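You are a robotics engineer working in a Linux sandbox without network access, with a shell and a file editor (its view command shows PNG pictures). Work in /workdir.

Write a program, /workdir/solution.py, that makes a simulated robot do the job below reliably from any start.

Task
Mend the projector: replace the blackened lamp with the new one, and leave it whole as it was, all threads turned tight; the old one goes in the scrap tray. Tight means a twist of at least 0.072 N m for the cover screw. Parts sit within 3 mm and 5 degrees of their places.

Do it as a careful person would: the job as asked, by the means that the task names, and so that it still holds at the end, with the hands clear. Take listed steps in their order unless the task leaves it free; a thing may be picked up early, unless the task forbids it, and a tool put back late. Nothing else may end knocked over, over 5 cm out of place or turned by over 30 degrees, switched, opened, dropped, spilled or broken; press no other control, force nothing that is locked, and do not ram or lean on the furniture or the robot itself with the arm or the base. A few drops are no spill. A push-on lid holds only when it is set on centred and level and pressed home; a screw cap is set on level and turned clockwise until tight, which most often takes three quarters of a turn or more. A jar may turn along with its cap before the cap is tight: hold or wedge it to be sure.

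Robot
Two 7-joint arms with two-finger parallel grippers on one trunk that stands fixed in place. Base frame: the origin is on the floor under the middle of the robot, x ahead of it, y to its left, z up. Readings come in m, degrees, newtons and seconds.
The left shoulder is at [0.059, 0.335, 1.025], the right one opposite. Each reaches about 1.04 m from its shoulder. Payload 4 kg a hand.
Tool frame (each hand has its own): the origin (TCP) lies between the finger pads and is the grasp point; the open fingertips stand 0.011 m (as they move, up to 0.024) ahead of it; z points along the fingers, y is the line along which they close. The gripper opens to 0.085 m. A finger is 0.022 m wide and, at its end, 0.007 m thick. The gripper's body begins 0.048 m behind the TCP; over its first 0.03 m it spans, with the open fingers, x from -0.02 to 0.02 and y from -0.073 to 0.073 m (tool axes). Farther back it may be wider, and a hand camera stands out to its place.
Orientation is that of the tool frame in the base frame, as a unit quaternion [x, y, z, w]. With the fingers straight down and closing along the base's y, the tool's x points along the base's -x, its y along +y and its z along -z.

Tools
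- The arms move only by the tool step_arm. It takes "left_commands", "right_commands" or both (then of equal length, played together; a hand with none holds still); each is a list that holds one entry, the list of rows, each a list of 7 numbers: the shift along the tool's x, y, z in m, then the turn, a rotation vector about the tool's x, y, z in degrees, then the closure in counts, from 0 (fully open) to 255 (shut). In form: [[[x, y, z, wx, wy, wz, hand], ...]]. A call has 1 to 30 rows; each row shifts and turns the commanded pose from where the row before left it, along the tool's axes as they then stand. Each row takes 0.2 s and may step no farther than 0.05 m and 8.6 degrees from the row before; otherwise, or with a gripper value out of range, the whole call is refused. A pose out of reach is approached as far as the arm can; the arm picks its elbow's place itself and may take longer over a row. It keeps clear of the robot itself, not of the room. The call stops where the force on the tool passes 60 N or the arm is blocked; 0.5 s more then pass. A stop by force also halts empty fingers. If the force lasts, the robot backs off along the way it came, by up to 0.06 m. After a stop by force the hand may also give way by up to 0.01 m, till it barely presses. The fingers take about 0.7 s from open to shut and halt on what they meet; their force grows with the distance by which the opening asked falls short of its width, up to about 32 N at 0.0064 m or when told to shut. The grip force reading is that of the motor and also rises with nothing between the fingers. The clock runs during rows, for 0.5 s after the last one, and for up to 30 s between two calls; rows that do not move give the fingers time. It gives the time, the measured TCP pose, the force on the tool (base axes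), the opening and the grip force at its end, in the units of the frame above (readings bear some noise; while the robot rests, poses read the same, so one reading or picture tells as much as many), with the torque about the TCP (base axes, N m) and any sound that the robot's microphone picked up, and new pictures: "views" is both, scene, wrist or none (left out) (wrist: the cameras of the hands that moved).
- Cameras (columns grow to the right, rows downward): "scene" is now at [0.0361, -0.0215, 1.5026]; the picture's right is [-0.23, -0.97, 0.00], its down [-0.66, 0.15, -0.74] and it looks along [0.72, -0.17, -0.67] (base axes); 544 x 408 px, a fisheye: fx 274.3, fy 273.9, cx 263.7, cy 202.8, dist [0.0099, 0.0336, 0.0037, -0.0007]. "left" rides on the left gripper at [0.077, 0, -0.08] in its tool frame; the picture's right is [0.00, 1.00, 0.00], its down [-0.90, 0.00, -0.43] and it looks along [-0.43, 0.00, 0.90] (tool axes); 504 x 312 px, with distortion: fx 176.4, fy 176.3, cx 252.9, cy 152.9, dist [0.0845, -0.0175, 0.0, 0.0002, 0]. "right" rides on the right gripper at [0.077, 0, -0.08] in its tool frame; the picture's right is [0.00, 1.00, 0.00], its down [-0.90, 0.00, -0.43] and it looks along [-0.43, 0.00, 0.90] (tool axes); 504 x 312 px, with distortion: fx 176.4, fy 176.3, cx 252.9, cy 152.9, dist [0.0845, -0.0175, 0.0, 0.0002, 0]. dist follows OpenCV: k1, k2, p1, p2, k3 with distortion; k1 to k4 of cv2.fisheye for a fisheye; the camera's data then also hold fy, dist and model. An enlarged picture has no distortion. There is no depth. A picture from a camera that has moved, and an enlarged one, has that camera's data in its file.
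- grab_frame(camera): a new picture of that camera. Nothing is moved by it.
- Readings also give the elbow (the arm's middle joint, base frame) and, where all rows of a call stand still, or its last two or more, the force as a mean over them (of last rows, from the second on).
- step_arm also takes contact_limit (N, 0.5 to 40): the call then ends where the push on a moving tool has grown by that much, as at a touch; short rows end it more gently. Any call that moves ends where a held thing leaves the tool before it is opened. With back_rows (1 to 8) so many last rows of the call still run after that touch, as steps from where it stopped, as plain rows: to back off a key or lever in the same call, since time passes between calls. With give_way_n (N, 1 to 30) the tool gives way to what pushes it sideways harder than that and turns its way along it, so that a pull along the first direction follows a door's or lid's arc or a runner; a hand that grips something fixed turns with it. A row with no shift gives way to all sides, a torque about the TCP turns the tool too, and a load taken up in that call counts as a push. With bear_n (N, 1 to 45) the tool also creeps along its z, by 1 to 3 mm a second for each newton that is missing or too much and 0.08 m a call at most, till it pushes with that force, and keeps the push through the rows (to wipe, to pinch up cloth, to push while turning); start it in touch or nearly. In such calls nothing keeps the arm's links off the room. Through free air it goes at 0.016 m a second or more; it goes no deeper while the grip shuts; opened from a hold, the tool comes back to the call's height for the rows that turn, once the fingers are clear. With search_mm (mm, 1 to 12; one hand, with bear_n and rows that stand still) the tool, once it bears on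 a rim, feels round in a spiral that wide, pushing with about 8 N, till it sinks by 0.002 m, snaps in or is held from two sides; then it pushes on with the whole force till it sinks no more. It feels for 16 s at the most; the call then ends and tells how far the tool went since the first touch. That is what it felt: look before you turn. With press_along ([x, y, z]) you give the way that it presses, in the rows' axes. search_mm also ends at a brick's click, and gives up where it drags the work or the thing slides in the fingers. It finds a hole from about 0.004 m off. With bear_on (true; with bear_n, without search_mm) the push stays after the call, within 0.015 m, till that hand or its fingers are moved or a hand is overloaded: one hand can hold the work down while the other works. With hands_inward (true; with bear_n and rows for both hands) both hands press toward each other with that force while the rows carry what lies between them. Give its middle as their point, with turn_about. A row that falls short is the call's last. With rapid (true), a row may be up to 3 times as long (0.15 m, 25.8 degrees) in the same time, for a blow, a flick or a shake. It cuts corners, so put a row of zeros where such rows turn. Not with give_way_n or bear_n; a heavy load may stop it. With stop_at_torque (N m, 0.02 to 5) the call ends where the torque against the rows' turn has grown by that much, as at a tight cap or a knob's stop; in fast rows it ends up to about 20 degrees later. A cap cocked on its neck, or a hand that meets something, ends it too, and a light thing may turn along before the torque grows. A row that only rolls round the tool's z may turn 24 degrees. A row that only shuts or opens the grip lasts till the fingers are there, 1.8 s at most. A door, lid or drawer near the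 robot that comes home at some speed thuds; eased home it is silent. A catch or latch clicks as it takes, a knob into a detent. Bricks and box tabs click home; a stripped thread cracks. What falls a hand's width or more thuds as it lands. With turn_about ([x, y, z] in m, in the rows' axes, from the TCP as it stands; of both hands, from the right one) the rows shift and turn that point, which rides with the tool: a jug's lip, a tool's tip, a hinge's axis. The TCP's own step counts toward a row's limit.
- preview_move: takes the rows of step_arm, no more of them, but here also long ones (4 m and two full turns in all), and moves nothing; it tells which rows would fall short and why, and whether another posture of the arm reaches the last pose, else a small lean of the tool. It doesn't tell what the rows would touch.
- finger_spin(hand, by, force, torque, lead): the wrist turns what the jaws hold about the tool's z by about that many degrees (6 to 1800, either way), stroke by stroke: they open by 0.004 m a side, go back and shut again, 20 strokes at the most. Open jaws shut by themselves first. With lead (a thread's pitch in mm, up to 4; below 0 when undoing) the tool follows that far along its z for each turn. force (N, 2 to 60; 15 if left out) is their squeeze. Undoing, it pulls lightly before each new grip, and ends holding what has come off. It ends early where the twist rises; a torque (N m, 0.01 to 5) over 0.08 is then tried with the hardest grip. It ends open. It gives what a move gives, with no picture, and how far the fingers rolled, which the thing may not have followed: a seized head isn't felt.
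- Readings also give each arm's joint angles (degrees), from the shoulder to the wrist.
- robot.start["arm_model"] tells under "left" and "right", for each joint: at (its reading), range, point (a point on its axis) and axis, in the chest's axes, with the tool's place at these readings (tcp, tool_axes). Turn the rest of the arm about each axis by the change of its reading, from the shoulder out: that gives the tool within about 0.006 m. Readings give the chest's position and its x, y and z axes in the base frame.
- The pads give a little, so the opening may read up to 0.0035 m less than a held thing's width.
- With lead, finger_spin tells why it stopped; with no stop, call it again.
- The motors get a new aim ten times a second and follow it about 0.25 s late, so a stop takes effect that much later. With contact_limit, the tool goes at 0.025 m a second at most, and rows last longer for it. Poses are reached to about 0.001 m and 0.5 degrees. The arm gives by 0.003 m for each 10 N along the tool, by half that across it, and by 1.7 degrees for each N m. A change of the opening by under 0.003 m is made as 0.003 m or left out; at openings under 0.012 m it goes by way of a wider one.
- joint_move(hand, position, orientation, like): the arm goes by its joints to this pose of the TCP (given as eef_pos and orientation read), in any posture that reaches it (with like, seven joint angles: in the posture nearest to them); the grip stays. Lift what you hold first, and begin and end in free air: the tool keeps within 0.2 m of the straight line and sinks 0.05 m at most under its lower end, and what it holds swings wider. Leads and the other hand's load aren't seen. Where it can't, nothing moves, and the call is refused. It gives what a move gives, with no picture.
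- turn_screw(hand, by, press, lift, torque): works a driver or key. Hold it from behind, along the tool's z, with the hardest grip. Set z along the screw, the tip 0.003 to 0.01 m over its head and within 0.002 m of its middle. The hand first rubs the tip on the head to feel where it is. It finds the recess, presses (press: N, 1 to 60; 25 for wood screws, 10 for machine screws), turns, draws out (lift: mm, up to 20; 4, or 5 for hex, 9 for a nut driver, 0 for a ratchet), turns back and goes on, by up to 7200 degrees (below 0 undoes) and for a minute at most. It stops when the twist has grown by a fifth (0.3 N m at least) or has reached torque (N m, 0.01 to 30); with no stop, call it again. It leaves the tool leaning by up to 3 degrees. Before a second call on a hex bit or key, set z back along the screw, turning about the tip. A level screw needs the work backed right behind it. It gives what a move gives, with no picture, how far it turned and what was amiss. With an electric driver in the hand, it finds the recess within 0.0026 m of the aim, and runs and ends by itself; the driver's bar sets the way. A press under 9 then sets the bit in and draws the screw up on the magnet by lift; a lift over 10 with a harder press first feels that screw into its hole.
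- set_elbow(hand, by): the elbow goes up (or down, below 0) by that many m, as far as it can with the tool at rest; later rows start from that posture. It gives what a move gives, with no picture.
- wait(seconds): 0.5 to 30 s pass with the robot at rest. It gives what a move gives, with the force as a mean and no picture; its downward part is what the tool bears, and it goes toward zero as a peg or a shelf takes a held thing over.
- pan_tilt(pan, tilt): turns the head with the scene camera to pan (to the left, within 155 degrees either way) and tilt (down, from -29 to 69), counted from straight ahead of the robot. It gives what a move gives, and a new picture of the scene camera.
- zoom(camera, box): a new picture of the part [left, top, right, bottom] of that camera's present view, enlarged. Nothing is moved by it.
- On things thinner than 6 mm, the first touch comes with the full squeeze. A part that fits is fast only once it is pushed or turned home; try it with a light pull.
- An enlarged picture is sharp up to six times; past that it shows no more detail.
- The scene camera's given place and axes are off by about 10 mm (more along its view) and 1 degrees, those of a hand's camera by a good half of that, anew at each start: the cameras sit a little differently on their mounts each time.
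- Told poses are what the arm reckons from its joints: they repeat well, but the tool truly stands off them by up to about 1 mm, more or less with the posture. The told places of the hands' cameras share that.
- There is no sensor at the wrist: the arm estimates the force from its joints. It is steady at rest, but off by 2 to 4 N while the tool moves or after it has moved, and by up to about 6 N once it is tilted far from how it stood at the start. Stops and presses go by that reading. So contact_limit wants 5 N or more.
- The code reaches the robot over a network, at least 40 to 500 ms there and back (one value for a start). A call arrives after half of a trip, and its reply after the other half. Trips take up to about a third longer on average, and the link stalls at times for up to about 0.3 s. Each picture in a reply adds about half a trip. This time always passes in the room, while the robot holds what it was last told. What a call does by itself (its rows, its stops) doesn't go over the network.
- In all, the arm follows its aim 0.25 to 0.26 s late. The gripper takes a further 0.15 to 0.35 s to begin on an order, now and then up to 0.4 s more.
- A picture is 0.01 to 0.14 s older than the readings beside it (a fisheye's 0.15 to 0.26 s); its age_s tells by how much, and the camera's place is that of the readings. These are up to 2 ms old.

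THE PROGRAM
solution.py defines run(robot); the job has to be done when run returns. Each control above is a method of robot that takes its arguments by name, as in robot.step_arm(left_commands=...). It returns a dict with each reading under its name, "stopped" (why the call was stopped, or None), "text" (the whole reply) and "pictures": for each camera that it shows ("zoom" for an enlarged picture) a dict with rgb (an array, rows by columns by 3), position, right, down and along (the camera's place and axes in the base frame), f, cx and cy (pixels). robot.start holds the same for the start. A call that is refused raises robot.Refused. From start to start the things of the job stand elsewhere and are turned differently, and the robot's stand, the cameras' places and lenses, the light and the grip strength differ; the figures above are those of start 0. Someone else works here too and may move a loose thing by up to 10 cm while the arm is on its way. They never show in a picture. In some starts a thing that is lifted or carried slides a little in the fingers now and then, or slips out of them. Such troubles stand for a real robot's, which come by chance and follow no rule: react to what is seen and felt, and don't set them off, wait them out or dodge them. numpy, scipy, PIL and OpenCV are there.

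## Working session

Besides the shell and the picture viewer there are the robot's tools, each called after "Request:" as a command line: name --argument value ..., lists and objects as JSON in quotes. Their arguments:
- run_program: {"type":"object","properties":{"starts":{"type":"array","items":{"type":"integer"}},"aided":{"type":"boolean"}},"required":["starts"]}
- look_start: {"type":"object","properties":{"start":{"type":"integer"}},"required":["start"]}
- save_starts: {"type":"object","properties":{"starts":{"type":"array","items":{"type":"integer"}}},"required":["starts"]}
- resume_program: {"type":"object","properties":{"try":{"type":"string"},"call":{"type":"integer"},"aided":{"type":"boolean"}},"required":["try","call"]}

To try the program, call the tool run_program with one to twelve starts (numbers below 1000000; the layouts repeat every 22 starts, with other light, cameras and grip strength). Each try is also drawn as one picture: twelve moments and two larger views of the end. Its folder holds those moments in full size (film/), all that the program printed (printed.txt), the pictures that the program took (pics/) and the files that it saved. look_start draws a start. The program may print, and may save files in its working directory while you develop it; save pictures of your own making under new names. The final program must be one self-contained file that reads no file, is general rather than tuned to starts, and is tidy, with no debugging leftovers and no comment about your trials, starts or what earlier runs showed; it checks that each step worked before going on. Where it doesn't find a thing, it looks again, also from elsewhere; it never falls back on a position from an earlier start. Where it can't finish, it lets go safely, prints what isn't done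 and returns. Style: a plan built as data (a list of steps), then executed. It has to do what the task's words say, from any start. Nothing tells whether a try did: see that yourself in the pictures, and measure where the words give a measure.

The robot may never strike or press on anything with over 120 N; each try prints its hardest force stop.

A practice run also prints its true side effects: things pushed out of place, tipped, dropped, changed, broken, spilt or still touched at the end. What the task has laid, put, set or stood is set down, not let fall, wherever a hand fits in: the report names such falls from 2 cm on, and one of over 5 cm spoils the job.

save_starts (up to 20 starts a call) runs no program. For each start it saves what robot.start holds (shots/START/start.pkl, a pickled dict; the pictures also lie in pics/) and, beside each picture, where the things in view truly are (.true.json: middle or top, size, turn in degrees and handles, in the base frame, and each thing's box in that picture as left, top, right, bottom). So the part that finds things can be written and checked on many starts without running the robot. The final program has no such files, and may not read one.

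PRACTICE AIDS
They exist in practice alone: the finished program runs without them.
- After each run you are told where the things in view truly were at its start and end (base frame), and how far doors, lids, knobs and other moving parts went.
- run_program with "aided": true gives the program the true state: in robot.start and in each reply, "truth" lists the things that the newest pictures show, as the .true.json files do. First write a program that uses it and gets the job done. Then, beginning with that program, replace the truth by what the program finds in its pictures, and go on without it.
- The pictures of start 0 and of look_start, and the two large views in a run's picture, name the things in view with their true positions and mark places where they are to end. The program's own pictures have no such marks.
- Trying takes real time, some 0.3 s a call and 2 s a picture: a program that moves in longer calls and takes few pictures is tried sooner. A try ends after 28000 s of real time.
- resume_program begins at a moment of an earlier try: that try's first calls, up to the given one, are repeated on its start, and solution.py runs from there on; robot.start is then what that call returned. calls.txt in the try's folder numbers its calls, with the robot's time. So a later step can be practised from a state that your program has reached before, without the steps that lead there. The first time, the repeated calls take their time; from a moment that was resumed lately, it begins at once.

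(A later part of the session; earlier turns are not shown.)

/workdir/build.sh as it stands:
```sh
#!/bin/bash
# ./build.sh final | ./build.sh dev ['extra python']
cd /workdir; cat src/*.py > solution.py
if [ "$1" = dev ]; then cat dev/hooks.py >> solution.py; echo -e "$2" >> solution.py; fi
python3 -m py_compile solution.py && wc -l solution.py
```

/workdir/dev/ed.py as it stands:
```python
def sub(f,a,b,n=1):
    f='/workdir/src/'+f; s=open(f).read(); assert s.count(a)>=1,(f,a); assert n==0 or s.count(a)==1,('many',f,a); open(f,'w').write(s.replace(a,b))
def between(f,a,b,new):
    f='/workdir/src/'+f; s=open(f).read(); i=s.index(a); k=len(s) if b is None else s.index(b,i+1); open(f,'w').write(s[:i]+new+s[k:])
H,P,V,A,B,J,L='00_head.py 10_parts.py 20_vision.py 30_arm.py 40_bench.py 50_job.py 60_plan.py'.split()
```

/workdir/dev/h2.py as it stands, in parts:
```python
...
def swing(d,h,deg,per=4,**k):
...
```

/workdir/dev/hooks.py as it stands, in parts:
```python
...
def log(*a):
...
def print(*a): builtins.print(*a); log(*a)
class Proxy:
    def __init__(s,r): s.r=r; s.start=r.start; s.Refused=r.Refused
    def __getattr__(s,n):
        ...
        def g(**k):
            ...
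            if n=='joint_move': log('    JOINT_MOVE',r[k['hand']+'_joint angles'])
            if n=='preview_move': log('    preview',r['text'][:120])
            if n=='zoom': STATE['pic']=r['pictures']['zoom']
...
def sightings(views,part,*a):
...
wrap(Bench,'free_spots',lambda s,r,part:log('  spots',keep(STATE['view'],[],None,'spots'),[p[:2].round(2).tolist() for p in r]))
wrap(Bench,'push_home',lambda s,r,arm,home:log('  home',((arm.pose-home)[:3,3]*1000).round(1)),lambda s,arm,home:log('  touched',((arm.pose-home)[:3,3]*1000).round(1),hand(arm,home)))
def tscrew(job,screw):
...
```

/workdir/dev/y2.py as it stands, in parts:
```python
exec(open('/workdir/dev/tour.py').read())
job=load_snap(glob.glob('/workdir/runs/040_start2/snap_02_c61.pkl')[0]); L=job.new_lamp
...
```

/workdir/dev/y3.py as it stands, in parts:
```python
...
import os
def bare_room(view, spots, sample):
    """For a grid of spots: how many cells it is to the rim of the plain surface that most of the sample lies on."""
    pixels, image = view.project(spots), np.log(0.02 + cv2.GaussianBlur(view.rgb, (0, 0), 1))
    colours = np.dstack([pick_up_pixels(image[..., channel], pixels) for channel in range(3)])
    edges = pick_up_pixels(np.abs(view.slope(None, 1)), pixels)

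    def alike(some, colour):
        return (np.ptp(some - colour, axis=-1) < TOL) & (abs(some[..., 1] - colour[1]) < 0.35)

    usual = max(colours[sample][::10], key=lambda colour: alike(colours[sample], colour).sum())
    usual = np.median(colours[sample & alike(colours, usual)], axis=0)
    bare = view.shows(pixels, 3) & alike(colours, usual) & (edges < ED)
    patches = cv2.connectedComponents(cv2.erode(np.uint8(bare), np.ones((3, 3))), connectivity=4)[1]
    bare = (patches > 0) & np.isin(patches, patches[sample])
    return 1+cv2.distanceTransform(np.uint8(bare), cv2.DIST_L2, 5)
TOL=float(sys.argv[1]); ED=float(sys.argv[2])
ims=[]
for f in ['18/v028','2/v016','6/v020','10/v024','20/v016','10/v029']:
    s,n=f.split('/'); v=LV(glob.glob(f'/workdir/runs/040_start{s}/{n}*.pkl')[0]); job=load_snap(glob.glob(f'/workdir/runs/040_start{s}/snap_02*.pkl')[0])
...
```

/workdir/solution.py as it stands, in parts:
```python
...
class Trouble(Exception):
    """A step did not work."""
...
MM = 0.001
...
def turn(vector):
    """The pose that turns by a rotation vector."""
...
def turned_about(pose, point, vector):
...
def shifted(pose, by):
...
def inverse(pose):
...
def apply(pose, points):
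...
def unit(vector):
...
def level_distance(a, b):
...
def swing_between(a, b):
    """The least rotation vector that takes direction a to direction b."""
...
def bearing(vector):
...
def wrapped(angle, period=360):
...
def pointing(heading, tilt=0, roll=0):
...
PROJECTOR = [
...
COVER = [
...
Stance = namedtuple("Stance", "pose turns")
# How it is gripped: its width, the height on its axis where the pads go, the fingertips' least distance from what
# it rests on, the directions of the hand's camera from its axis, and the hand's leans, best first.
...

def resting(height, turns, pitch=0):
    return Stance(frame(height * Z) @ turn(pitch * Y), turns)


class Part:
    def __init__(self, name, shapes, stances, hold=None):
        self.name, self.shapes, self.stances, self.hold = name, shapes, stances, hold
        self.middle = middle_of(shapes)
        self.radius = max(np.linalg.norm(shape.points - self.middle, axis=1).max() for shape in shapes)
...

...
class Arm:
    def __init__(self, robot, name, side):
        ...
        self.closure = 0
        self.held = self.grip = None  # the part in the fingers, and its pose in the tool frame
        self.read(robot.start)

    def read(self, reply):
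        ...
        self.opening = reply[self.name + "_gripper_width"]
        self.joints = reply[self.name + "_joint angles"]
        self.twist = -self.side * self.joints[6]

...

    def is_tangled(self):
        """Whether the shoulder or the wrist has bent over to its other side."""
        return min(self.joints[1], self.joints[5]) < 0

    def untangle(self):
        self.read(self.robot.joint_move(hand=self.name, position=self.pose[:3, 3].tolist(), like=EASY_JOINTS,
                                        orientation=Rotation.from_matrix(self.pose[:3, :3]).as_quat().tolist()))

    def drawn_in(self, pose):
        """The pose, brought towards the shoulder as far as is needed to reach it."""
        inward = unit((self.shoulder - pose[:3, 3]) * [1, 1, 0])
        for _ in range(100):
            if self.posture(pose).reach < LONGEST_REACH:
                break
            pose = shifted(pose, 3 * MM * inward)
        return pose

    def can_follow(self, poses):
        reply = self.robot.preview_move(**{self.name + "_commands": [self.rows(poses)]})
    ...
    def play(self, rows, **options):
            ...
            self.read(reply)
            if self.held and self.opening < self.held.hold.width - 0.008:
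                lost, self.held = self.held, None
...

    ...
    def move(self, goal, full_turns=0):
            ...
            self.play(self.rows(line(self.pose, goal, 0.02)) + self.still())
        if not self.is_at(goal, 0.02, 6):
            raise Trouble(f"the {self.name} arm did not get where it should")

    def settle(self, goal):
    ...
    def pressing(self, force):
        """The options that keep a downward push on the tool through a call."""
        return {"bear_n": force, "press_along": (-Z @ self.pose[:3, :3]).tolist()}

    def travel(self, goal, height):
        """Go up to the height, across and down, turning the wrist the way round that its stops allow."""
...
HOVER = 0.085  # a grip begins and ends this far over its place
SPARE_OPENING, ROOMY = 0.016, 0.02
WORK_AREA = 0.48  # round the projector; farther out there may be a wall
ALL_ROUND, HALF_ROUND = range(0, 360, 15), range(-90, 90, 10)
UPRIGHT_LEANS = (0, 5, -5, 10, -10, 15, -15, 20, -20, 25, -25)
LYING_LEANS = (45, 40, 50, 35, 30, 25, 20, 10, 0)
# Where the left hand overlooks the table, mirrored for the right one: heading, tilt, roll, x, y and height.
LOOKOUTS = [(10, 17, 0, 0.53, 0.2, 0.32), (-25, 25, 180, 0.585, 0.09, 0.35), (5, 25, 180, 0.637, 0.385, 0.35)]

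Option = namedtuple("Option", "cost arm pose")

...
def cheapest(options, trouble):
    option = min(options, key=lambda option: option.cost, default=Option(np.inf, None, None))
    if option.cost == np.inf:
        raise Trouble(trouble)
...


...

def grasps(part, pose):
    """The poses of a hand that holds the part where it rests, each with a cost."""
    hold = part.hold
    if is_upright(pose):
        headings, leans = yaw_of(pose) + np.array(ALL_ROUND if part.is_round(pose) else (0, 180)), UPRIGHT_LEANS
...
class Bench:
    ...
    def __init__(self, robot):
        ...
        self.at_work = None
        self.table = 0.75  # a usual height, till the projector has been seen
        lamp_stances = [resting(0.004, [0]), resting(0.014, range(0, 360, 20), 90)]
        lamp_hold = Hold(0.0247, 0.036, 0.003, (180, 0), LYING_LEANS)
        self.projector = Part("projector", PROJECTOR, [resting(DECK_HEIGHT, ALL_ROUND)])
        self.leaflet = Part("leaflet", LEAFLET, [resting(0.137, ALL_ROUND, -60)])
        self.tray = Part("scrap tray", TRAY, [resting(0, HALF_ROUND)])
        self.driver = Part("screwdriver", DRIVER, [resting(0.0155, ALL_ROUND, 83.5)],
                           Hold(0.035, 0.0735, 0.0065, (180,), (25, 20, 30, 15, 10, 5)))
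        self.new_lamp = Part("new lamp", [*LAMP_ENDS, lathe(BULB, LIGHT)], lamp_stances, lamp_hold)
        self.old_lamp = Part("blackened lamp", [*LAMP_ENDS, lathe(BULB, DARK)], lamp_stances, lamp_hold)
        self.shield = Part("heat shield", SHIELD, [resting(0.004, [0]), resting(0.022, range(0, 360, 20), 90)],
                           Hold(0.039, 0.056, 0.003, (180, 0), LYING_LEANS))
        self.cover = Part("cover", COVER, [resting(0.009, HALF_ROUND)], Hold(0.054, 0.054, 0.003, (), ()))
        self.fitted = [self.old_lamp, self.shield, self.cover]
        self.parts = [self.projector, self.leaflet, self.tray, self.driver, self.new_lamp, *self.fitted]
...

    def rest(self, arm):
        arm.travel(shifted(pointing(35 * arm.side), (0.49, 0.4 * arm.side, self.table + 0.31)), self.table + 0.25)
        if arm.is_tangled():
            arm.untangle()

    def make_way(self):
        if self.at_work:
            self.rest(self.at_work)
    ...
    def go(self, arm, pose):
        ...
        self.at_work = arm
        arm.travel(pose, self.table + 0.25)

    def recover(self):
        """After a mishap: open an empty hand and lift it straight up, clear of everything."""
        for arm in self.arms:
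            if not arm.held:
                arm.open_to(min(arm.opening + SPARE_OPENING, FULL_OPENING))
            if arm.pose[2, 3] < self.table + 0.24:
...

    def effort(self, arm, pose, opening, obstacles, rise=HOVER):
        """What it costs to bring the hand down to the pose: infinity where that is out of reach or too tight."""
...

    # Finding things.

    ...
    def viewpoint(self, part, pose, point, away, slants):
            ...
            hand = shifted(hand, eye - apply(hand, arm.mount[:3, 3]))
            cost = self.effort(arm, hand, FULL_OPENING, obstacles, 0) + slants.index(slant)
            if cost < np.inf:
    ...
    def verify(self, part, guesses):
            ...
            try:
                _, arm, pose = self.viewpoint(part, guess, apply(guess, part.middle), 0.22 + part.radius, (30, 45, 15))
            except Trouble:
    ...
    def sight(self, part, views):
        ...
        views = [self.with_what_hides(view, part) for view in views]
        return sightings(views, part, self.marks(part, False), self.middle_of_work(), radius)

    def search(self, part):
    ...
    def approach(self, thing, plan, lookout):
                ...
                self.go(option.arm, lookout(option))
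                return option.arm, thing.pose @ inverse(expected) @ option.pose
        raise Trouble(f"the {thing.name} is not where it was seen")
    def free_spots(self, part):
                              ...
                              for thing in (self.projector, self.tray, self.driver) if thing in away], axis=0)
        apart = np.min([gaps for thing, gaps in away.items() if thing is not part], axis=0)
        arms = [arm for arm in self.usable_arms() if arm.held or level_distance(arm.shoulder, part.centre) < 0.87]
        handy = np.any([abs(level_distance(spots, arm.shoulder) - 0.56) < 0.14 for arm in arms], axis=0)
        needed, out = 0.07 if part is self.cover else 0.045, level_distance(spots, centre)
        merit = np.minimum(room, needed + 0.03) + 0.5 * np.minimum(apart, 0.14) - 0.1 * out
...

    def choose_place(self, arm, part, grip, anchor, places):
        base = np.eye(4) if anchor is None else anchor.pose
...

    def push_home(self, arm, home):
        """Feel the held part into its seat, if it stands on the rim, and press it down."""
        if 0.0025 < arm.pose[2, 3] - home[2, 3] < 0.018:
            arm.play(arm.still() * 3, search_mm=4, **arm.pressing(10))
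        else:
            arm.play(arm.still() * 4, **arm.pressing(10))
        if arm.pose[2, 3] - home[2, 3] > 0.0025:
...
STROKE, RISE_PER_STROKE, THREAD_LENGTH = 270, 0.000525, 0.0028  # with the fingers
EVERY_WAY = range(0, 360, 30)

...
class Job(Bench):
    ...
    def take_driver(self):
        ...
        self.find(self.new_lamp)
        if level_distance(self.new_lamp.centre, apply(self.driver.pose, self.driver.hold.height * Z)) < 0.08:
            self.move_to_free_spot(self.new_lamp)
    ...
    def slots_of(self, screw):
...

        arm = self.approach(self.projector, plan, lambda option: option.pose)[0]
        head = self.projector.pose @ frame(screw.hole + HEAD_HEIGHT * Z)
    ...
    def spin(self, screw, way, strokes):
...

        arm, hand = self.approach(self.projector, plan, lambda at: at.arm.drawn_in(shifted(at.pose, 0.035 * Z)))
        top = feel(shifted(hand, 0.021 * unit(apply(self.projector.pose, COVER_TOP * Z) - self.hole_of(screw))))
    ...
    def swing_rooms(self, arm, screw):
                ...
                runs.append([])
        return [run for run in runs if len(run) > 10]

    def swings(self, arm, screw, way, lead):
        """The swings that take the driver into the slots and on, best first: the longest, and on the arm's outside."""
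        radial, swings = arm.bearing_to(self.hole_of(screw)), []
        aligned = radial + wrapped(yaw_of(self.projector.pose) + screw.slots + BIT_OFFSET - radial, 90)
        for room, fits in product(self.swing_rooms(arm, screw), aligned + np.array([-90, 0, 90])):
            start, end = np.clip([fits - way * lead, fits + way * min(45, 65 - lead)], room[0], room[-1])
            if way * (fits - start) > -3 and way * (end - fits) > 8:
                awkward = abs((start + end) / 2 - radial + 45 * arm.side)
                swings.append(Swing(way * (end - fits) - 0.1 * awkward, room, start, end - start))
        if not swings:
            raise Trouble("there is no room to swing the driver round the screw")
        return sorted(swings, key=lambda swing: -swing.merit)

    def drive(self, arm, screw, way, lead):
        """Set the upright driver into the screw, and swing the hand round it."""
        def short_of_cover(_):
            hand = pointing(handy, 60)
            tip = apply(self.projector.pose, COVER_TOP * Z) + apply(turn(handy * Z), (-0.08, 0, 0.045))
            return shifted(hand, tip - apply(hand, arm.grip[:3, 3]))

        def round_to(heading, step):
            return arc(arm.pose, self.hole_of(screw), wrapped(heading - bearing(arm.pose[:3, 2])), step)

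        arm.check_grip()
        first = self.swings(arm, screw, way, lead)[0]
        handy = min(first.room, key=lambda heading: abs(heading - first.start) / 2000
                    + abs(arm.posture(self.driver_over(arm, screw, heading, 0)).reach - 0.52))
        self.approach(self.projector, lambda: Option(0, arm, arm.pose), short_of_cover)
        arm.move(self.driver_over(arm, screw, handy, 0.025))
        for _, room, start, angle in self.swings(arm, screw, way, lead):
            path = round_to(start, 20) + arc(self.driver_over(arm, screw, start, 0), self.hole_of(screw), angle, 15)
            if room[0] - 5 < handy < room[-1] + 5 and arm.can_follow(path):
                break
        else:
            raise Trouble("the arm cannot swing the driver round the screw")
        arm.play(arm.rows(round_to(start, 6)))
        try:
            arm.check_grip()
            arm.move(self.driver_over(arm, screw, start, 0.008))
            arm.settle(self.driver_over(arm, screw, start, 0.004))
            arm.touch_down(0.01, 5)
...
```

View /workdir/pics/m.png

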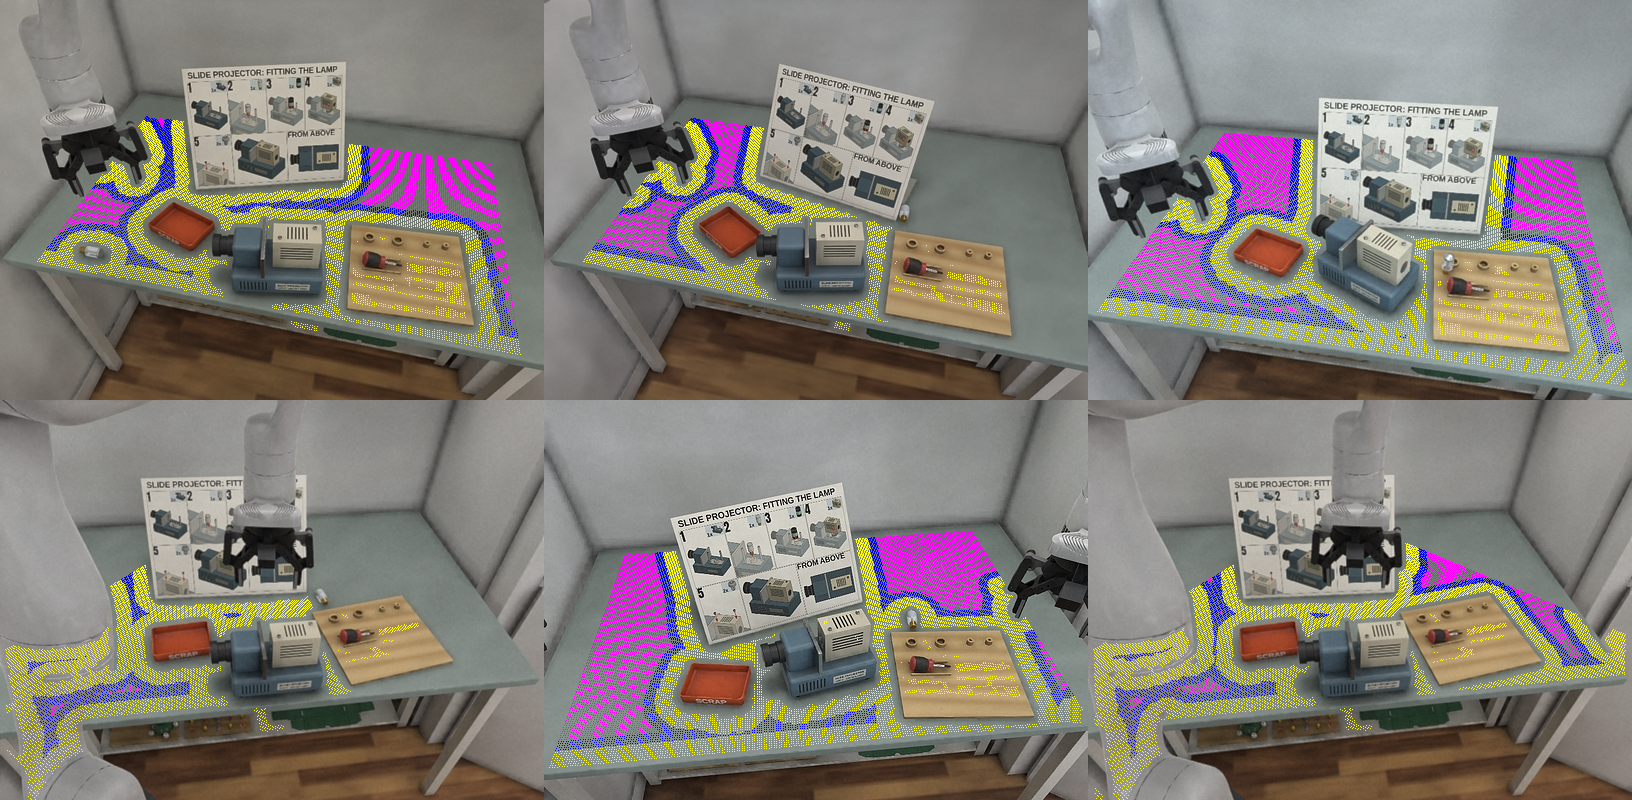

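```bash
cd /workdir && python3 - <<'E'
s=open('dev/y3.py').read()
i=s.index('def bare_room'); k=s.index('TOL=float')
s=s[:i]+'''def bare_room(view, spots, sample):
    """For a grid of spots: how many cells it is to the rim of the plain surface that most of the sample lies on."""
    pixels, image = view.project(spots), np.log(0.02 + cv2.GaussianBlur(view.rgb, (0, 0), 1))
    colours = np.dstack([pick_up_pixels(image[..., channel], pixels) for channel in range(3)])
    edges = pick_up_pixels(np.abs(view.slope(None, 1)), pixels)

    def alike(some, colour, tolerance=0.14):
        return (np.ptp(some - colour, axis=-1) < tolerance) & (abs(some[..., 1] - colour[1]) < 0.35)

    sample = sample & alike(colours, max(colours[sample][::10], key=lambda one: alike(colours[sample], one).sum()))
    usual = np.median(colours[sample], axis=0)
    grain = np.median(np.ptp(colours[sample] - usual, axis=-1))
    print('grain %.3f edges %.3f'%(grain,np.median(edges[sample])),usual)
    bare = view.shows(pixels, 3) & alike(colours, usual, TOL + 3 * grain) & (edges < ED + 3 * np.median(edges[sample]))
    patches = cv2.connectedComponents(cv2.erode(np.uint8(bare), np.ones((3, 3))), connectivity=4)[1]
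    bare = (patches > 0) & np.isin(patches, patches[sample])
    return 1+cv2.distanceTransform(np.uint8(bare), cv2.DIST_L2, 5)
'''+s[k:]
open('dev/y3.py','w').write(s)
E
python3 dev/y3.py 0.04 0.02
```

```text
grain 0.011 edges 0.012 [0.1534 0.2114 0.1372]
grain 0.006 edges 0.007 [0.1431 0.1987 0.1255]
grain 0.029 edges 0.027 [ 0.4748  0.2878 -0.0837]
grain 0.013 edges 0.012 [0.123  0.1769 0.1391]
grain 0.007 edges 0.006 [0.1315 0.1841 0.1435]
grain 0.029 edges 0.027 [ 0.4606  0.2722 -0.066 ]
grain 0.011 edges 0.008 [0.1022 0.192  0.1762]
grain 0.007 edges 0.007 [0.0701 0.1639 0.1427]
grain 0.028 edges 0.025 [ 0.3898  0.248  -0.0652]
grain 0.015 edges 0.019 [0.1212 0.1766 0.1321]
grain 0.007 edges 0.008 [0.1267 0.1778 0.1335]
grain 0.030 edges 0.031 [ 0.4409  0.2578 -0.0829]
grain 0.021 edges 0.009 [0.1518 0.2113 0.1688]
grain 0.009 edges 0.009 [0.0937 0.1613 0.1195]
grain 0.030 edges 0.027 [ 0.4299  0.2599 -0.0718]
grain 0.014 edges 0.018 [0.1194 0.1754 0.1314]
grain 0.008 edges 0.007 [0.1265 0.1768 0.1318]
grain 0.030 edges 0.031 [ 0.4413  0.2585 -0.0816]
```

View /workdir/pics/m.png

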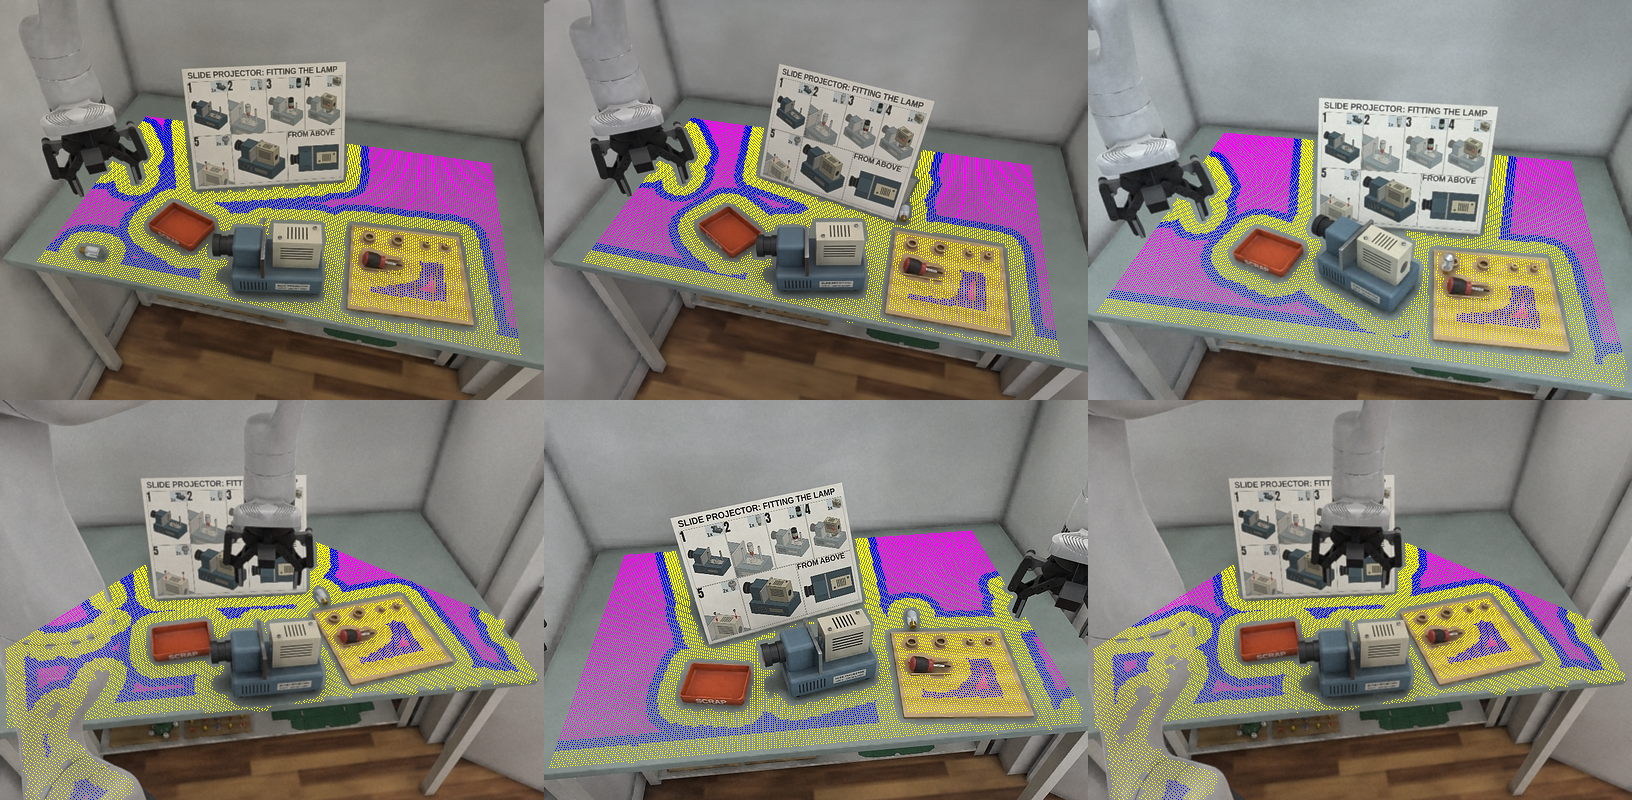

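```bash
cd /workdir && sed -i 's/TOL + 3 \* grain/TOL + 3 * grain/; s/^    print(.grain.*$//' dev/y3.py && python3 dev/y3.py 0.015 0.02
```

```text
(no output)
```

View /workdir/pics/m.png

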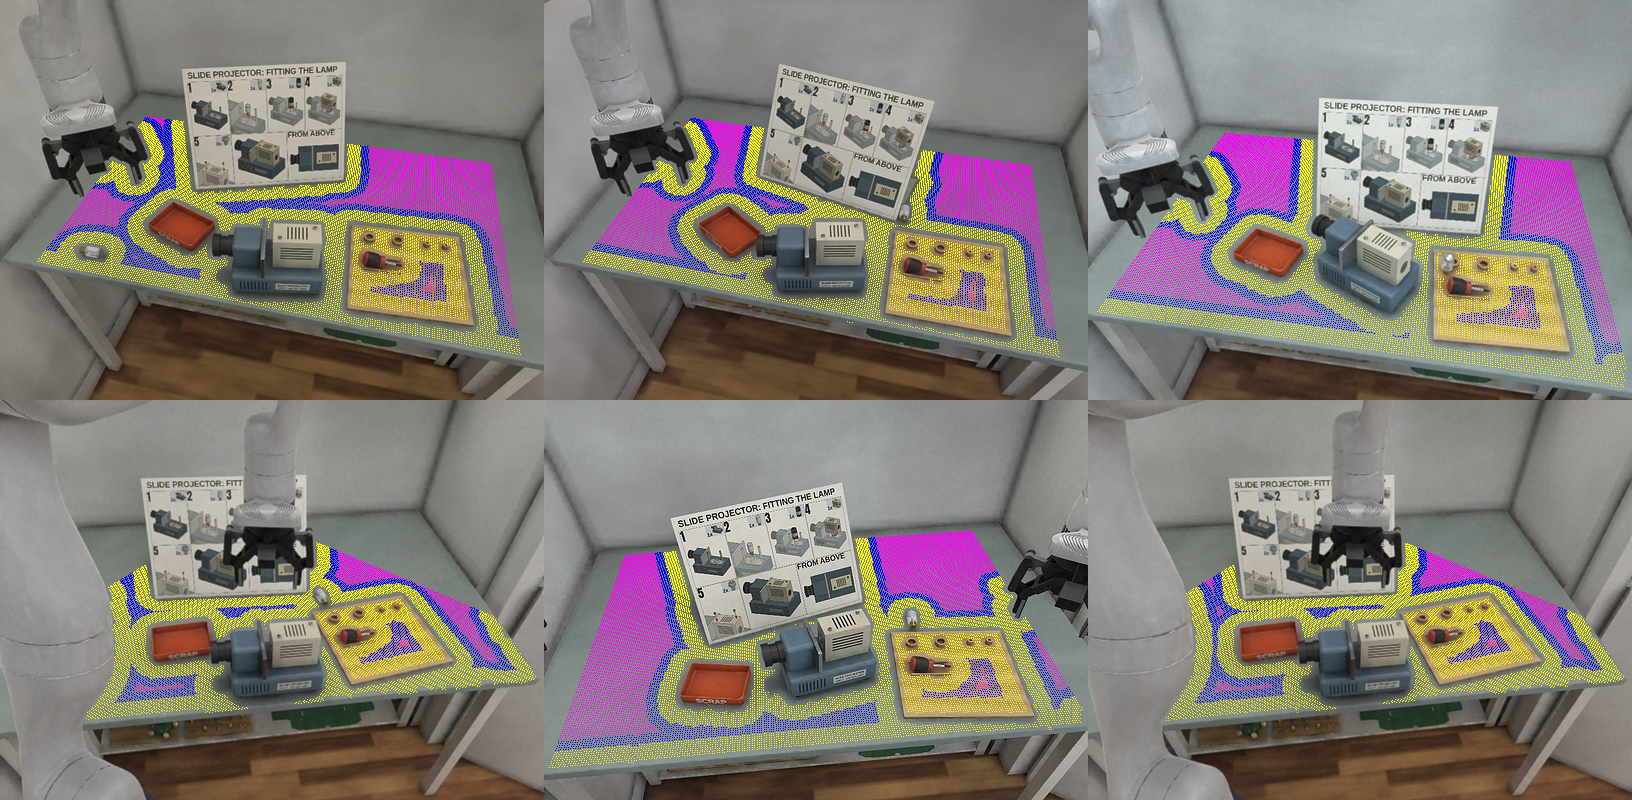

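```bash
cd /workdir && python3 - <<'E'
import sys; sys.path.insert(0,'/workdir/dev')
from ed import *
between(V,'def bare_room',None,'''def bare_room(view, spots, sample):
    """For a grid of spots: how many cells it is to the rim of the plain surface that most of the sample lies on."""
    pixels, image = view.project(spots), np.log(0.02 + cv2.GaussianBlur(view.rgb, (0, 0), 1))
    colours = np.dstack([pick_up_pixels(image[..., channel], pixels) for channel in range(3)])
    edges = pick_up_pixels(np.abs(view.slope(None, 1)), pixels)

    def alike(some, colour, tolerance=0.12):
        return (np.ptp(some - colour, axis=-1) < tolerance) & (abs(some[..., 1] - colour[1]) < 0.35)

    sample = sample & alike(colours, max(colours[sample][::10], key=lambda one: alike(colours[sample], one).sum()))
    usual = np.median(colours[sample], axis=0)
    grain = np.percentile(np.ptp(colours[sample] - usual, axis=-1), 30)
    bare = view.shows(pixels, 3) & alike(colours, usual, 0.015 + 4.3 * grain)
    bare &= edges < 0.02 + 3 * np.median(edges[sample])
    patches = cv2.connectedComponents(cv2.erode(np.uint8(bare), np.ones((3, 3))), connectivity=4)[1]
    return 1 + cv2.distanceTransform(np.uint8((patches > 0) & np.isin(patches, patches[sample])), cv2.DIST_L2, 5)
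''')
# holds
between(P,'# How it is gripped','def resting','''# How it is gripped: its width, the fingers' opening beforehand and the least gap that they need, the height on its
# axis where the pads go, the fingertips' least distance from what it rests on and, for when it lies, the directions
# of the hand's camera from its axis and the hand's leans, best first.
Hold = namedtuple("Hold", "width opening least_gap height floor_gap headings leans")
LYING_LEANS = (45, 40, 50, 35, 30, 25, 20, 10, 0)
BY_BULB = Hold(0.0247, 0.0407, 0.003, 0.036, 0.003, (180, 0), LYING_LEANS)
BY_BASE = Hold(0.0155, 0.0235, -0.008, 0.006, 0.003, (0,), (50, 45))
BY_SLEEVE = Hold(0.039, 0.055, 0.003, 0.056, 0.003, (180, 0), LYING_LEANS)
BY_SIDES = Hold(0.054, 0.07, 0.003, 0.054, 0.003, (), ())
BY_HANDLE = Hold(0.035, 0.051, 0.003, 0.0735, 0.0065, (180,), (25, 20, 30, 15, 10, 5))


''')
sub(P,'''    def __init__(self, name, shapes, stances, hold=None):
        self.name, self.shapes, self.stances, self.hold = name, shapes, stances, hold
''','''    def __init__(self, name, shapes, stances, *holds):
        self.name, self.shapes, self.stances, self.holds = name, shapes, stances, holds
''')
sub(A,'''        self.held = self.grip = None  # the part in the fingers, and its pose in the tool frame
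''','''        self.held = self.hold = self.grip = None  # the part in the fingers, its hold, and its pose in the tool frame
        self.stuck = False
''')
sub(A,'self.held.hold.width - 0.008','self.hold.width - 0.008')
sub(A,'''        self.joints = reply''','''        self.lift = reply[self.name + "_contact_force"][2]
        self.joints = reply''')
between(A,'    def is_tangled','    def drawn_in','''    def is_tangled(self):
        """Whether the arm got stuck, or its shoulder or wrist has bent over to the other side."""
        return self.stuck or min(self.joints[1], self.joints[5]) < 0

    def untangle(self, goal):
        """Rise to the goal's height, and swing there by the joints, into an easy posture."""
        raised = self.drawn_in(shifted(self.pose, max(goal[2, 3] - self.pose[2, 3], 0) * Z))
        self.play(self.rows(line(self.pose, raised, 0.02)))
        self.stuck = False
        self.read(self.robot.joint_move(hand=self.name, position=goal[:3, 3].tolist(), like=EASY_JOINTS,
                                        orientation=Rotation.from_matrix(goal[:3, :3]).as_quat().tolist()))

    def raise_elbow(self):
        """Over many moves the elbow wanders off to the side, and the joints come near their ends."""
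        if abs(self.joints[2]) > 40:
            self.read(self.robot.set_elbow(hand=self.name, by=0.3))

''')
sub(A,'''        if not self.is_at(goal, 0.02, 6):
''','''        if not self.is_at(goal, 0.02, 6):
            self.stuck = True
''')
sub(A,'''        """The options that keep a downward push on the tool through a call."""
        return {"bear_n": force, "press_along"''','''        """The options for a call that presses down with so much more than the force that is read now."""
        return {"bear_n": float(max(self.lift + force, 1)), "press_along"''')
sub(A,'''.tolist()}

    def travel''','''.tolist()}

    def travel''')
# bench
sub(B,'SPARE_OPENING, ROOMY = 0.016, 0.02','ROOMY = 0.02')
sub(B,'LYING_LEANS = (45, 40, 50, 35, 30, 25, 20, 10, 0)\n','')
sub(B,'Option = namedtuple("Option", "cost arm pose")','Option = namedtuple("Option", "cost arm pose hold", defaults=[None] * 3)')
sub(B,'default=Option(np.inf, None, None))\n    if','default=Option(np.inf))\n    if')
between(B,'def grasps','    if is_upright(pose)','''def grasps(part, pose, hold):
    """The poses of a hand that holds the part where it rests, each with a cost."""
''')
between(B,'        lamp_hold = ','        self.fitted = [','''        self.projector = Part("projector", PROJECTOR, [resting(DECK_HEIGHT, ALL_ROUND)])
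        self.leaflet = Part("leaflet", LEAFLET, [resting(0.137, ALL_ROUND, -60)])
        self.tray = Part("scrap tray", TRAY, [resting(0, HALF_ROUND)])
        self.driver = Part("screwdriver", DRIVER, [resting(0.0155, ALL_ROUND, 83.5)], BY_HANDLE)
        self.new_lamp = Part("new lamp", [*LAMP_ENDS, lathe(BULB, LIGHT)], lamp_stances, BY_BULB, BY_BASE)
        self.old_lamp = Part("blackened lamp", [*LAMP_ENDS, lathe(BULB, DARK)], lamp_stances, BY_BULB, BY_BASE)
        self.shield = Part("heat shield", SHIELD, [resting(0.004, [0]), resting(0.022, range(0, 360, 20), 90)],
                           BY_SLEEVE)
        self.cover = Part("cover", COVER, [resting(0.009, HALF_ROUND)], BY_SIDES)
''')
sub(B,'''        self.table = 0.75  # a usual height, till the projector has been seen
''','''        self.table = 0.75  # a usual height, till the projector has been seen
        self.bad_spots = []  # where a part was to be set down, but no table was felt
''')
between(B,'    def rest(self','    def make_way','''    def rest(self, arm):
        pose = shifted(pointing(35 * arm.side), (0.49, 0.4 * arm.side, self.table + 0.31))
        if arm.is_tangled():
            arm.untangle(pose)
        arm.travel(pose, self.table + 0.25)

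''')
sub(B,'''        arm.travel(pose, self.table + 0.25)

    def recover''','''        arm.travel(pose, self.table + 0.25)
        arm.raise_elbow()

    def recover''')
sub(B,'arm.open_to(min(arm.opening + SPARE_OPENING, FULL_OPENING))','arm.open_to(min(arm.opening + 0.012, FULL_OPENING))')
between(B,'    def effort','    # Finding things','''    def effort(self, arm, pose, opening, obstacles, least_gap=0.003, rise=HOVER):
        """What it costs to bring the hand down to the pose: infinity where that is out of reach or too tight."""
        strain = arm.strain(pose) + arm.strain(shifted(pose, rise * Z))
        if strain == np.inf:
            return np.inf
        boxes = apply(pose, [shape.box for shape in HAND + fingers(opening)])
        astray = (abs(boxes[..., 1]) > 0.5) & (level_distance(boxes, self.middle_of_work()) > WORK_AREA + 0.14)
        if boxes[..., 2].min() < self.table or astray.any() or (arm.side * boxes[..., 1]).min() < -0.26:
            return np.inf
        gap = min(clearance(boxes, obstacles), boxes[:len(HAND), :, 2].min() - self.table - 0.008)
        return strain + 3 * (1 - gap / ROOMY) if gap > least_gap else np.inf

''')
sub(B,'FULL_OPENING, obstacles, 0) +','FULL_OPENING, obstacles, rise=0) +')
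sub(B,'''        return sightings(views, part, self.marks(part, False), self.middle_of_work(), radius)
''','''        found = sightings(views, part, self.marks(part, False), self.middle_of_work(), radius)
        return [match for match in found if level_distance(match.pose[:3, 3], 0) > ROBOT_AREA]
''')
sub(B,'''WORK_AREA = 0.48  # round the projector; farther out there may be a wall
''','''WORK_AREA = 0.48  # round the projector; farther out there may be a wall
ROBOT_AREA = 0.4  # round the trunk
''')
sub(B,'return option.arm, thing.pose @ inverse(expected) @ option.pose','return option._replace(pose=thing.pose @ inverse(expected) @ option.pose)')
sub(B,'_, arm, pose = self.viewpoint(part, guess, apply(guess, part.middle), 0.22 + part.radius, (30, 45, 15))','_, arm, pose, _ = self.viewpoint(part, guess, apply(guess, part.middle), part.radius + 0.22, SLANTS)')
sub(B,'UPRIGHT_LEANS = (0,','SLANTS = (30, 45, 15)\nUPRIGHT_LEANS = (0,')
sub(B,'''if thing is not part], axis=0)
''','''if thing is not part]
                       + [level_distance(spots, bad) - 0.03 for bad in self.bad_spots], axis=0)
''')
sub(B,'needed, out = 0.07 if part is self.cover else 0.045,','needed, out = 0.06 if part is self.cover else 0.045,')
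between(B,'    def choose_place','    def push_home','''    def choose_place(self, arm, part, hold, grip, anchor, places):
        base = np.eye(4) if anchor is None else anchor.pose
        obstacles = self.obstacles(part, self.tray, *(self.fitted if anchor is self.projector else []))
        options = [Option(self.effort(arm, base @ place @ inverse(grip), hold.opening, obstacles, hold.least_gap)
                          + rank / len(places), arm, base @ place) for rank, place in enumerate(places)]
        return min(options, key=lambda option: option.cost, default=Option(np.inf))

    def choose_grasp(self, part, pose, anchor, places):
        """The easiest way to take the part from the pose to one of the places.  Other holds are a last resort."""
        obstacles = self.obstacles(part)
        options = [Option(10 * rank + cost + self.effort(arm, hand, hold.opening, obstacles, hold.least_gap),
                          arm, hand, hold)
                   for rank, hold in enumerate(part.holds[:1] if is_upright(pose) else part.holds)
                   for cost, hand in grasps(part, pose, hold) for arm in self.arms]
        chosen, tried = Option(np.inf), 0
        for cost, arm, hand, hold in sorted(options, key=lambda option: option.cost):
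            if cost >= chosen.cost or tried > 20:
                break
            cost += self.choose_place(arm, part, hold, inverse(hand) @ pose, anchor, places).cost
            tried += cost < np.inf
            if cost < chosen.cost:
                chosen = Option(cost, arm, hand, hold)
        return chosen

    def can_carry(self, part, anchor, places):
        arm = self.holder(part)
        if arm:
            return self.choose_place(arm, part, arm.hold, arm.grip, anchor, places).cost < np.inf
        return self.choose_grasp(part, part.pose, anchor, places).cost < np.inf

    def take(self, part, anchor, places):
        """Pick the part up, with a grip that suits one of the places, and return the arm."""
        def plan():
            return cheapest([self.choose_grasp(part, part.pose, anchor, places or [part.pose])],
                            f"no hand can take the {part.name} to its place")

        if self.holder(part):
            return self.holder(part)
        self.find(part)
        _, arm, grasp, hold = self.approach(self.projector if part in self.fitted else part, plan,
                                            lambda option: shifted(option.pose, HOVER * Z))
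        arm.open_to(hold.opening)
        arm.move(shifted(grasp, 0.05 * Z))
        if arm.feel_to(shifted(grasp, 0.004 * Z)) and not arm.is_at(grasp, 0.008, 2):
            raise Trouble(f"something is in the way of the fingers at the {part.name}")
        arm.settle(grasp)
        arm.open_to(0)
        if not -0.005 < arm.opening - hold.width < 0.004:
            raise Trouble(f"the fingers did not get the {part.name}")
        grip = inverse(arm.pose) @ part.pose
        if arm.feel_to(shifted(arm.pose, 0.025 * Z), 0.003, 14 if part is self.cover else 30):
            arm.feel_to(grasp)
            raise HeldFast(f"the {part.name} is still held fast")
        arm.held, arm.hold, arm.grip, part.origin, part.pose = part, hold, grip, part.pose, None
        self.fitted = [inner for inner in self.fitted if inner is not part]
        arm.move(shifted(grasp, HOVER * Z))
        return arm

    def put(self, arm, anchor, places):
        """Set the held part down on the best of the places, let go and look whether it is there."""
        part = arm.held

        def plan():
            return cheapest([self.choose_place(arm, part, arm.hold, arm.grip, anchor, places)],
                            f"no place for the {part.name}")

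        def hand_at(place, lift):
            return shifted(place @ inverse(arm.grip), lift * Z)

        def beside(option):
            hand = hand_at(option.pose, HOVER + 0.01)
            return arm.drawn_in(shifted(hand, -1.2 * arm.hold.width * unit(hand[:3, 0] * [1, 1, 0])))

        arm.check_grip()
        if anchor is None:
            place = plan().pose
            self.go(arm, hand_at(place, HOVER))
        else:
            place = self.approach(anchor, plan, beside).pose
        arm.move(hand_at(place, HOVER))
        arm.check_grip()
        arm.move(hand_at(place, HOVER))
        touched = arm.feel_to(hand_at(place, 0.022))
        if not touched:
            arm.settle(hand_at(place, 0.018))
        pressing = arm.pressing(10)
        touched = touched or arm.touch_down(0.033)
        if anchor is self.projector:
            self.push_home(arm, hand_at(place, 0), pressing)
        elif not touched or arm.pose[2, 3] - hand_at(place, 0)[2, 3] > 0.012:
            self.bad_spots.append(place[:3, 3])
            raise Trouble(f"the {part.name} does not rest on the table")
        self.let_go(arm)
        if anchor is self.projector:
            self.check_seat(arm, part)
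        else:
            self.confirm(arm, part)

    def let_go(self, arm):
        part, hand = arm.held, arm.pose
        part.pose, arm.held = hand @ arm.grip, None
        if is_upright(part.pose):
            part.pose = turned_about(part.pose, part.pose[:3, 3], swing_between(part.pose[:3, 2], Z))
        arm.open_to(arm.hold.width + 0.016)
        arm.feel_to(shifted(hand, 0.04 * Z))
        arm.move(arm.drawn_in(shifted(hand, HOVER * Z)))
        arm.open_to(FULL_OPENING)

''')
sub(B,'def push_home(self, arm, home):','def push_home(self, arm, home, pressing):')
sub(B,'search_mm=4, **arm.pressing(10))','search_mm=4, **pressing)')
sub(B,'arm.still() * 4, **arm.pressing(10))','arm.still() * 4, **pressing)')
sub(J,'self.driver.hold.height','BY_HANDLE.height',0)
sub(J,'lambda option: option.pose)[0]','lambda option: option.pose).arm')
sub(J,'arm, hand = self.approach(self.projector, plan, lambda at: at.arm.drawn_in(shifted(at.pose, 0.035 * Z)))','_, arm, hand, _ = self.approach(self.projector, plan, lambda at: at.arm.drawn_in(shifted(at.pose, 0.035 * Z)))')
between(J,'    def swings',None,'''    def swings(self, arm, screw, way, lead):
        """The swings that take the driver into the slots and on, best first.

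        Long ones are best, and those on the arm's outside.  Where the hand lines up with the arm, the wrist flips.
        """
        radial, swings = arm.bearing_to(self.hole_of(screw)), []
        aligned = radial + wrapped(yaw_of(self.projector.pose) + screw.slots + BIT_OFFSET - radial, 90)
        for run, fits in product(self.swing_rooms(arm, screw), aligned + np.array([-90, 0, 90])):
            for flips, room in ((0, run[run < radial - 8]), (0, run[run > radial + 8]), (1, run)):
                start, end = np.clip([fits - way * lead, fits + way * min(45, 65 - lead)], *room[[0, -1]])
                if way * (fits - start) > -3 and way * (end - fits) > 8:
                    awkward = abs((start + end) / 2 - radial + 45 * arm.side)
                    merit = way * (end - fits) + min(way * (fits - start), 10) - 0.1 * awkward - 20 * flips
                    swings.append(Swing(merit, room, start, end - start))
        if not swings:
            raise Trouble("there is no room to swing the driver round the screw")
        return sorted(swings, key=lambda swing: -swing.merit)

    def drive(self, arm, screw, way, lead):
        """Set the upright driver on the screw, rub its tip into the recess, and swing the hand round it."""
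        def short_of_cover(_):
            hand = pointing(handy, 35)
            eye = apply(self.projector.pose, COVER_TOP * Z) - 0.2 * pointing(handy, 35)[:3, 2]
            return shifted(hand, eye - apply(hand, arm.mount[:3, 3]))

        def round_to(heading, step):
            return arc(arm.pose, self.hole_of(screw), wrapped(heading - bearing(arm.pose[:3, 2])), step)

        arm.check_grip()
        first = self.swings(arm, screw, way, lead)[0]
        handy = min(first.room, key=lambda heading: abs(heading - first.start) / 2000
                    + abs(arm.posture(self.driver_over(arm, screw, heading, 0)).reach - 0.52))
        self.approach(self.projector, lambda: Option(0, arm, arm.pose), short_of_cover)
        arm.move(self.driver_over(arm, screw, handy, 0.025))
        for _, room, start, angle in self.swings(arm, screw, way, lead):
            path = round_to(start, 20) + arc(self.driver_over(arm, screw, start, 0), self.hole_of(screw), angle, 15)
            if room[0] - 5 < handy < room[-1] + 5 and arm.can_follow(path):
                break
        else:
            raise Trouble("the arm cannot swing the driver round the screw")
        arm.play(arm.rows(round_to(start, 6)))
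        try:
            arm.check_grip()
            arm.move(self.driver_over(arm, screw, start, 0.008))
            arm.settle(self.driver_over(arm, screw, start, 0.004))
            pressing = arm.pressing(6)
            arm.touch_down(0.01, 5)
            rub = [shifted(arm.pose, MM * apply(turn(start * Z), (*offset, 0))) for offset in RUB]
            tip = apply(arm.pose, arm.grip[:3, 3])
            arm.play(arm.still() * 2 + arm.rows(rub), **pressing)
            arm.play(arm.rows(arc(arm.pose, tip, angle, 2.5)), **pressing)
            arm.play(arm.rows(arc(arm.pose, tip, -way * 5, 2.5)))
        finally:
            arm.feel_to(shifted(arm.pose, 0.012 * Z), 0.002, 30)
            arm.move(shifted(arm.pose, 0.02 * Z))
            arm.play(arm.rows(round_to(handy, 6)))
''')
sub(J,'return [run for run in runs if len(run) > 10]','return [np.array(run) for run in runs if len(run) > 10]')
sub(J,'''            for flips, room in ((0, run[run < radial - 8]), (0, run[run > radial + 8]), (1, run)):
                start, end =''','''            rooms = (0, run[run < radial - 8]), (0, run[run > radial + 8]), (1, run)
            for flips, room in (pair for pair in rooms if len(pair[1])):
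                start, end =''')
sub(J,'EVERY_WAY = ','''RUB = [(reach * np.cos(at), 0.6 * reach * np.sin(at))
       for reach, at in zip(np.interp(range(26), (0, 16, 21, 24), (0.5, 2.2, 2.2, 0)), 0.9 * np.arange(26))]
EVERY_WAY = ''')
s=open('/workdir/dev/hooks.py').read()
s=s.replace("lambda s,r,arm,home:log('  home'","lambda s,r,arm,home,p:log('  home'").replace("lambda s,arm,home:log('  touched'","lambda s,arm,home,p:log('  touched'")
s=s.replace("            if n=='preview_move'","            if n=='set_elbow': log('    ELBOW',STATE['j'][k['hand']],r[k['hand']+'_joint angles'],r['stopped'])\n            if 'left_joint angles' in r: STATE['j']={h:r[h+'_joint angles'] for h in('left','right')}\n            if n=='preview_move'")
s=s.replace("'plan',thing.name","'plan',thing.name")
open('/workdir/dev/hooks.py','w').write(s)
E
cat > dev/x6.py <<'E'

_over=Job.driver_over; ERR=np.zeros(3)
def over(s,arm,screw,heading,lift): return shifted(_over(s,arm,screw,heading,lift),apply(turn(heading*Z),ERR))
Job.driver_over=over
def truth_screw(job,arm,screw):
    for cam in (arm.name,'scene'):
        arm.robot.grab_frame(camera=cam); r=tscrew(job,screw)
        if r: return r[0][0]
def EXPERIMENT(job):
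    global ERR,RUB
    rub=RUB
    for s in job.screws: s.slots=job.slots_of(s)
    job.head.face(job.hole_of(s)); arm=job.take_driver()
    for k,(e,r) in enumerate([((0,0),0),((0,0),1),((1.5,0),1),((-1.5,0),1),((1.5,0),0),((-1.5,0),0),((0,1),1),((0,-1),1),((0,1),0),((0,-1),0)]):
        screw=job.screws[k%2]; way=LOOSEN if k%4<2 else TIGHTEN
        ERR=MM*np.array([*e,0]); RUB=rub if r else [(0,0)]
        try:
            a=truth_screw(job,arm,screw)
            if a is not None: screw.slots=a-yaw_of(job.projector.pose)
            job.drive(arm,screw,way,10); b=truth_screw(job,arm,screw)
            if b is not None: screw.slots=b-yaw_of(job.projector.pose)
            log('TRIAL',e,r,way,a,b,'turned',None if None in(a,b) else way*wrapped(b-a))
        except Trouble as t:
            log('TRIAL',e,r,'TROUBLE',t); job.recover(); arm=job.take_driver()
    job.put_driver_back()
E
./build.sh dev 'ATTEMPTS=2; KEEP=lambda i:i<3' && cat dev/x6.py >> solution.py; awk 'length>120' src/*.py
```

```text
1734 solution.py
```

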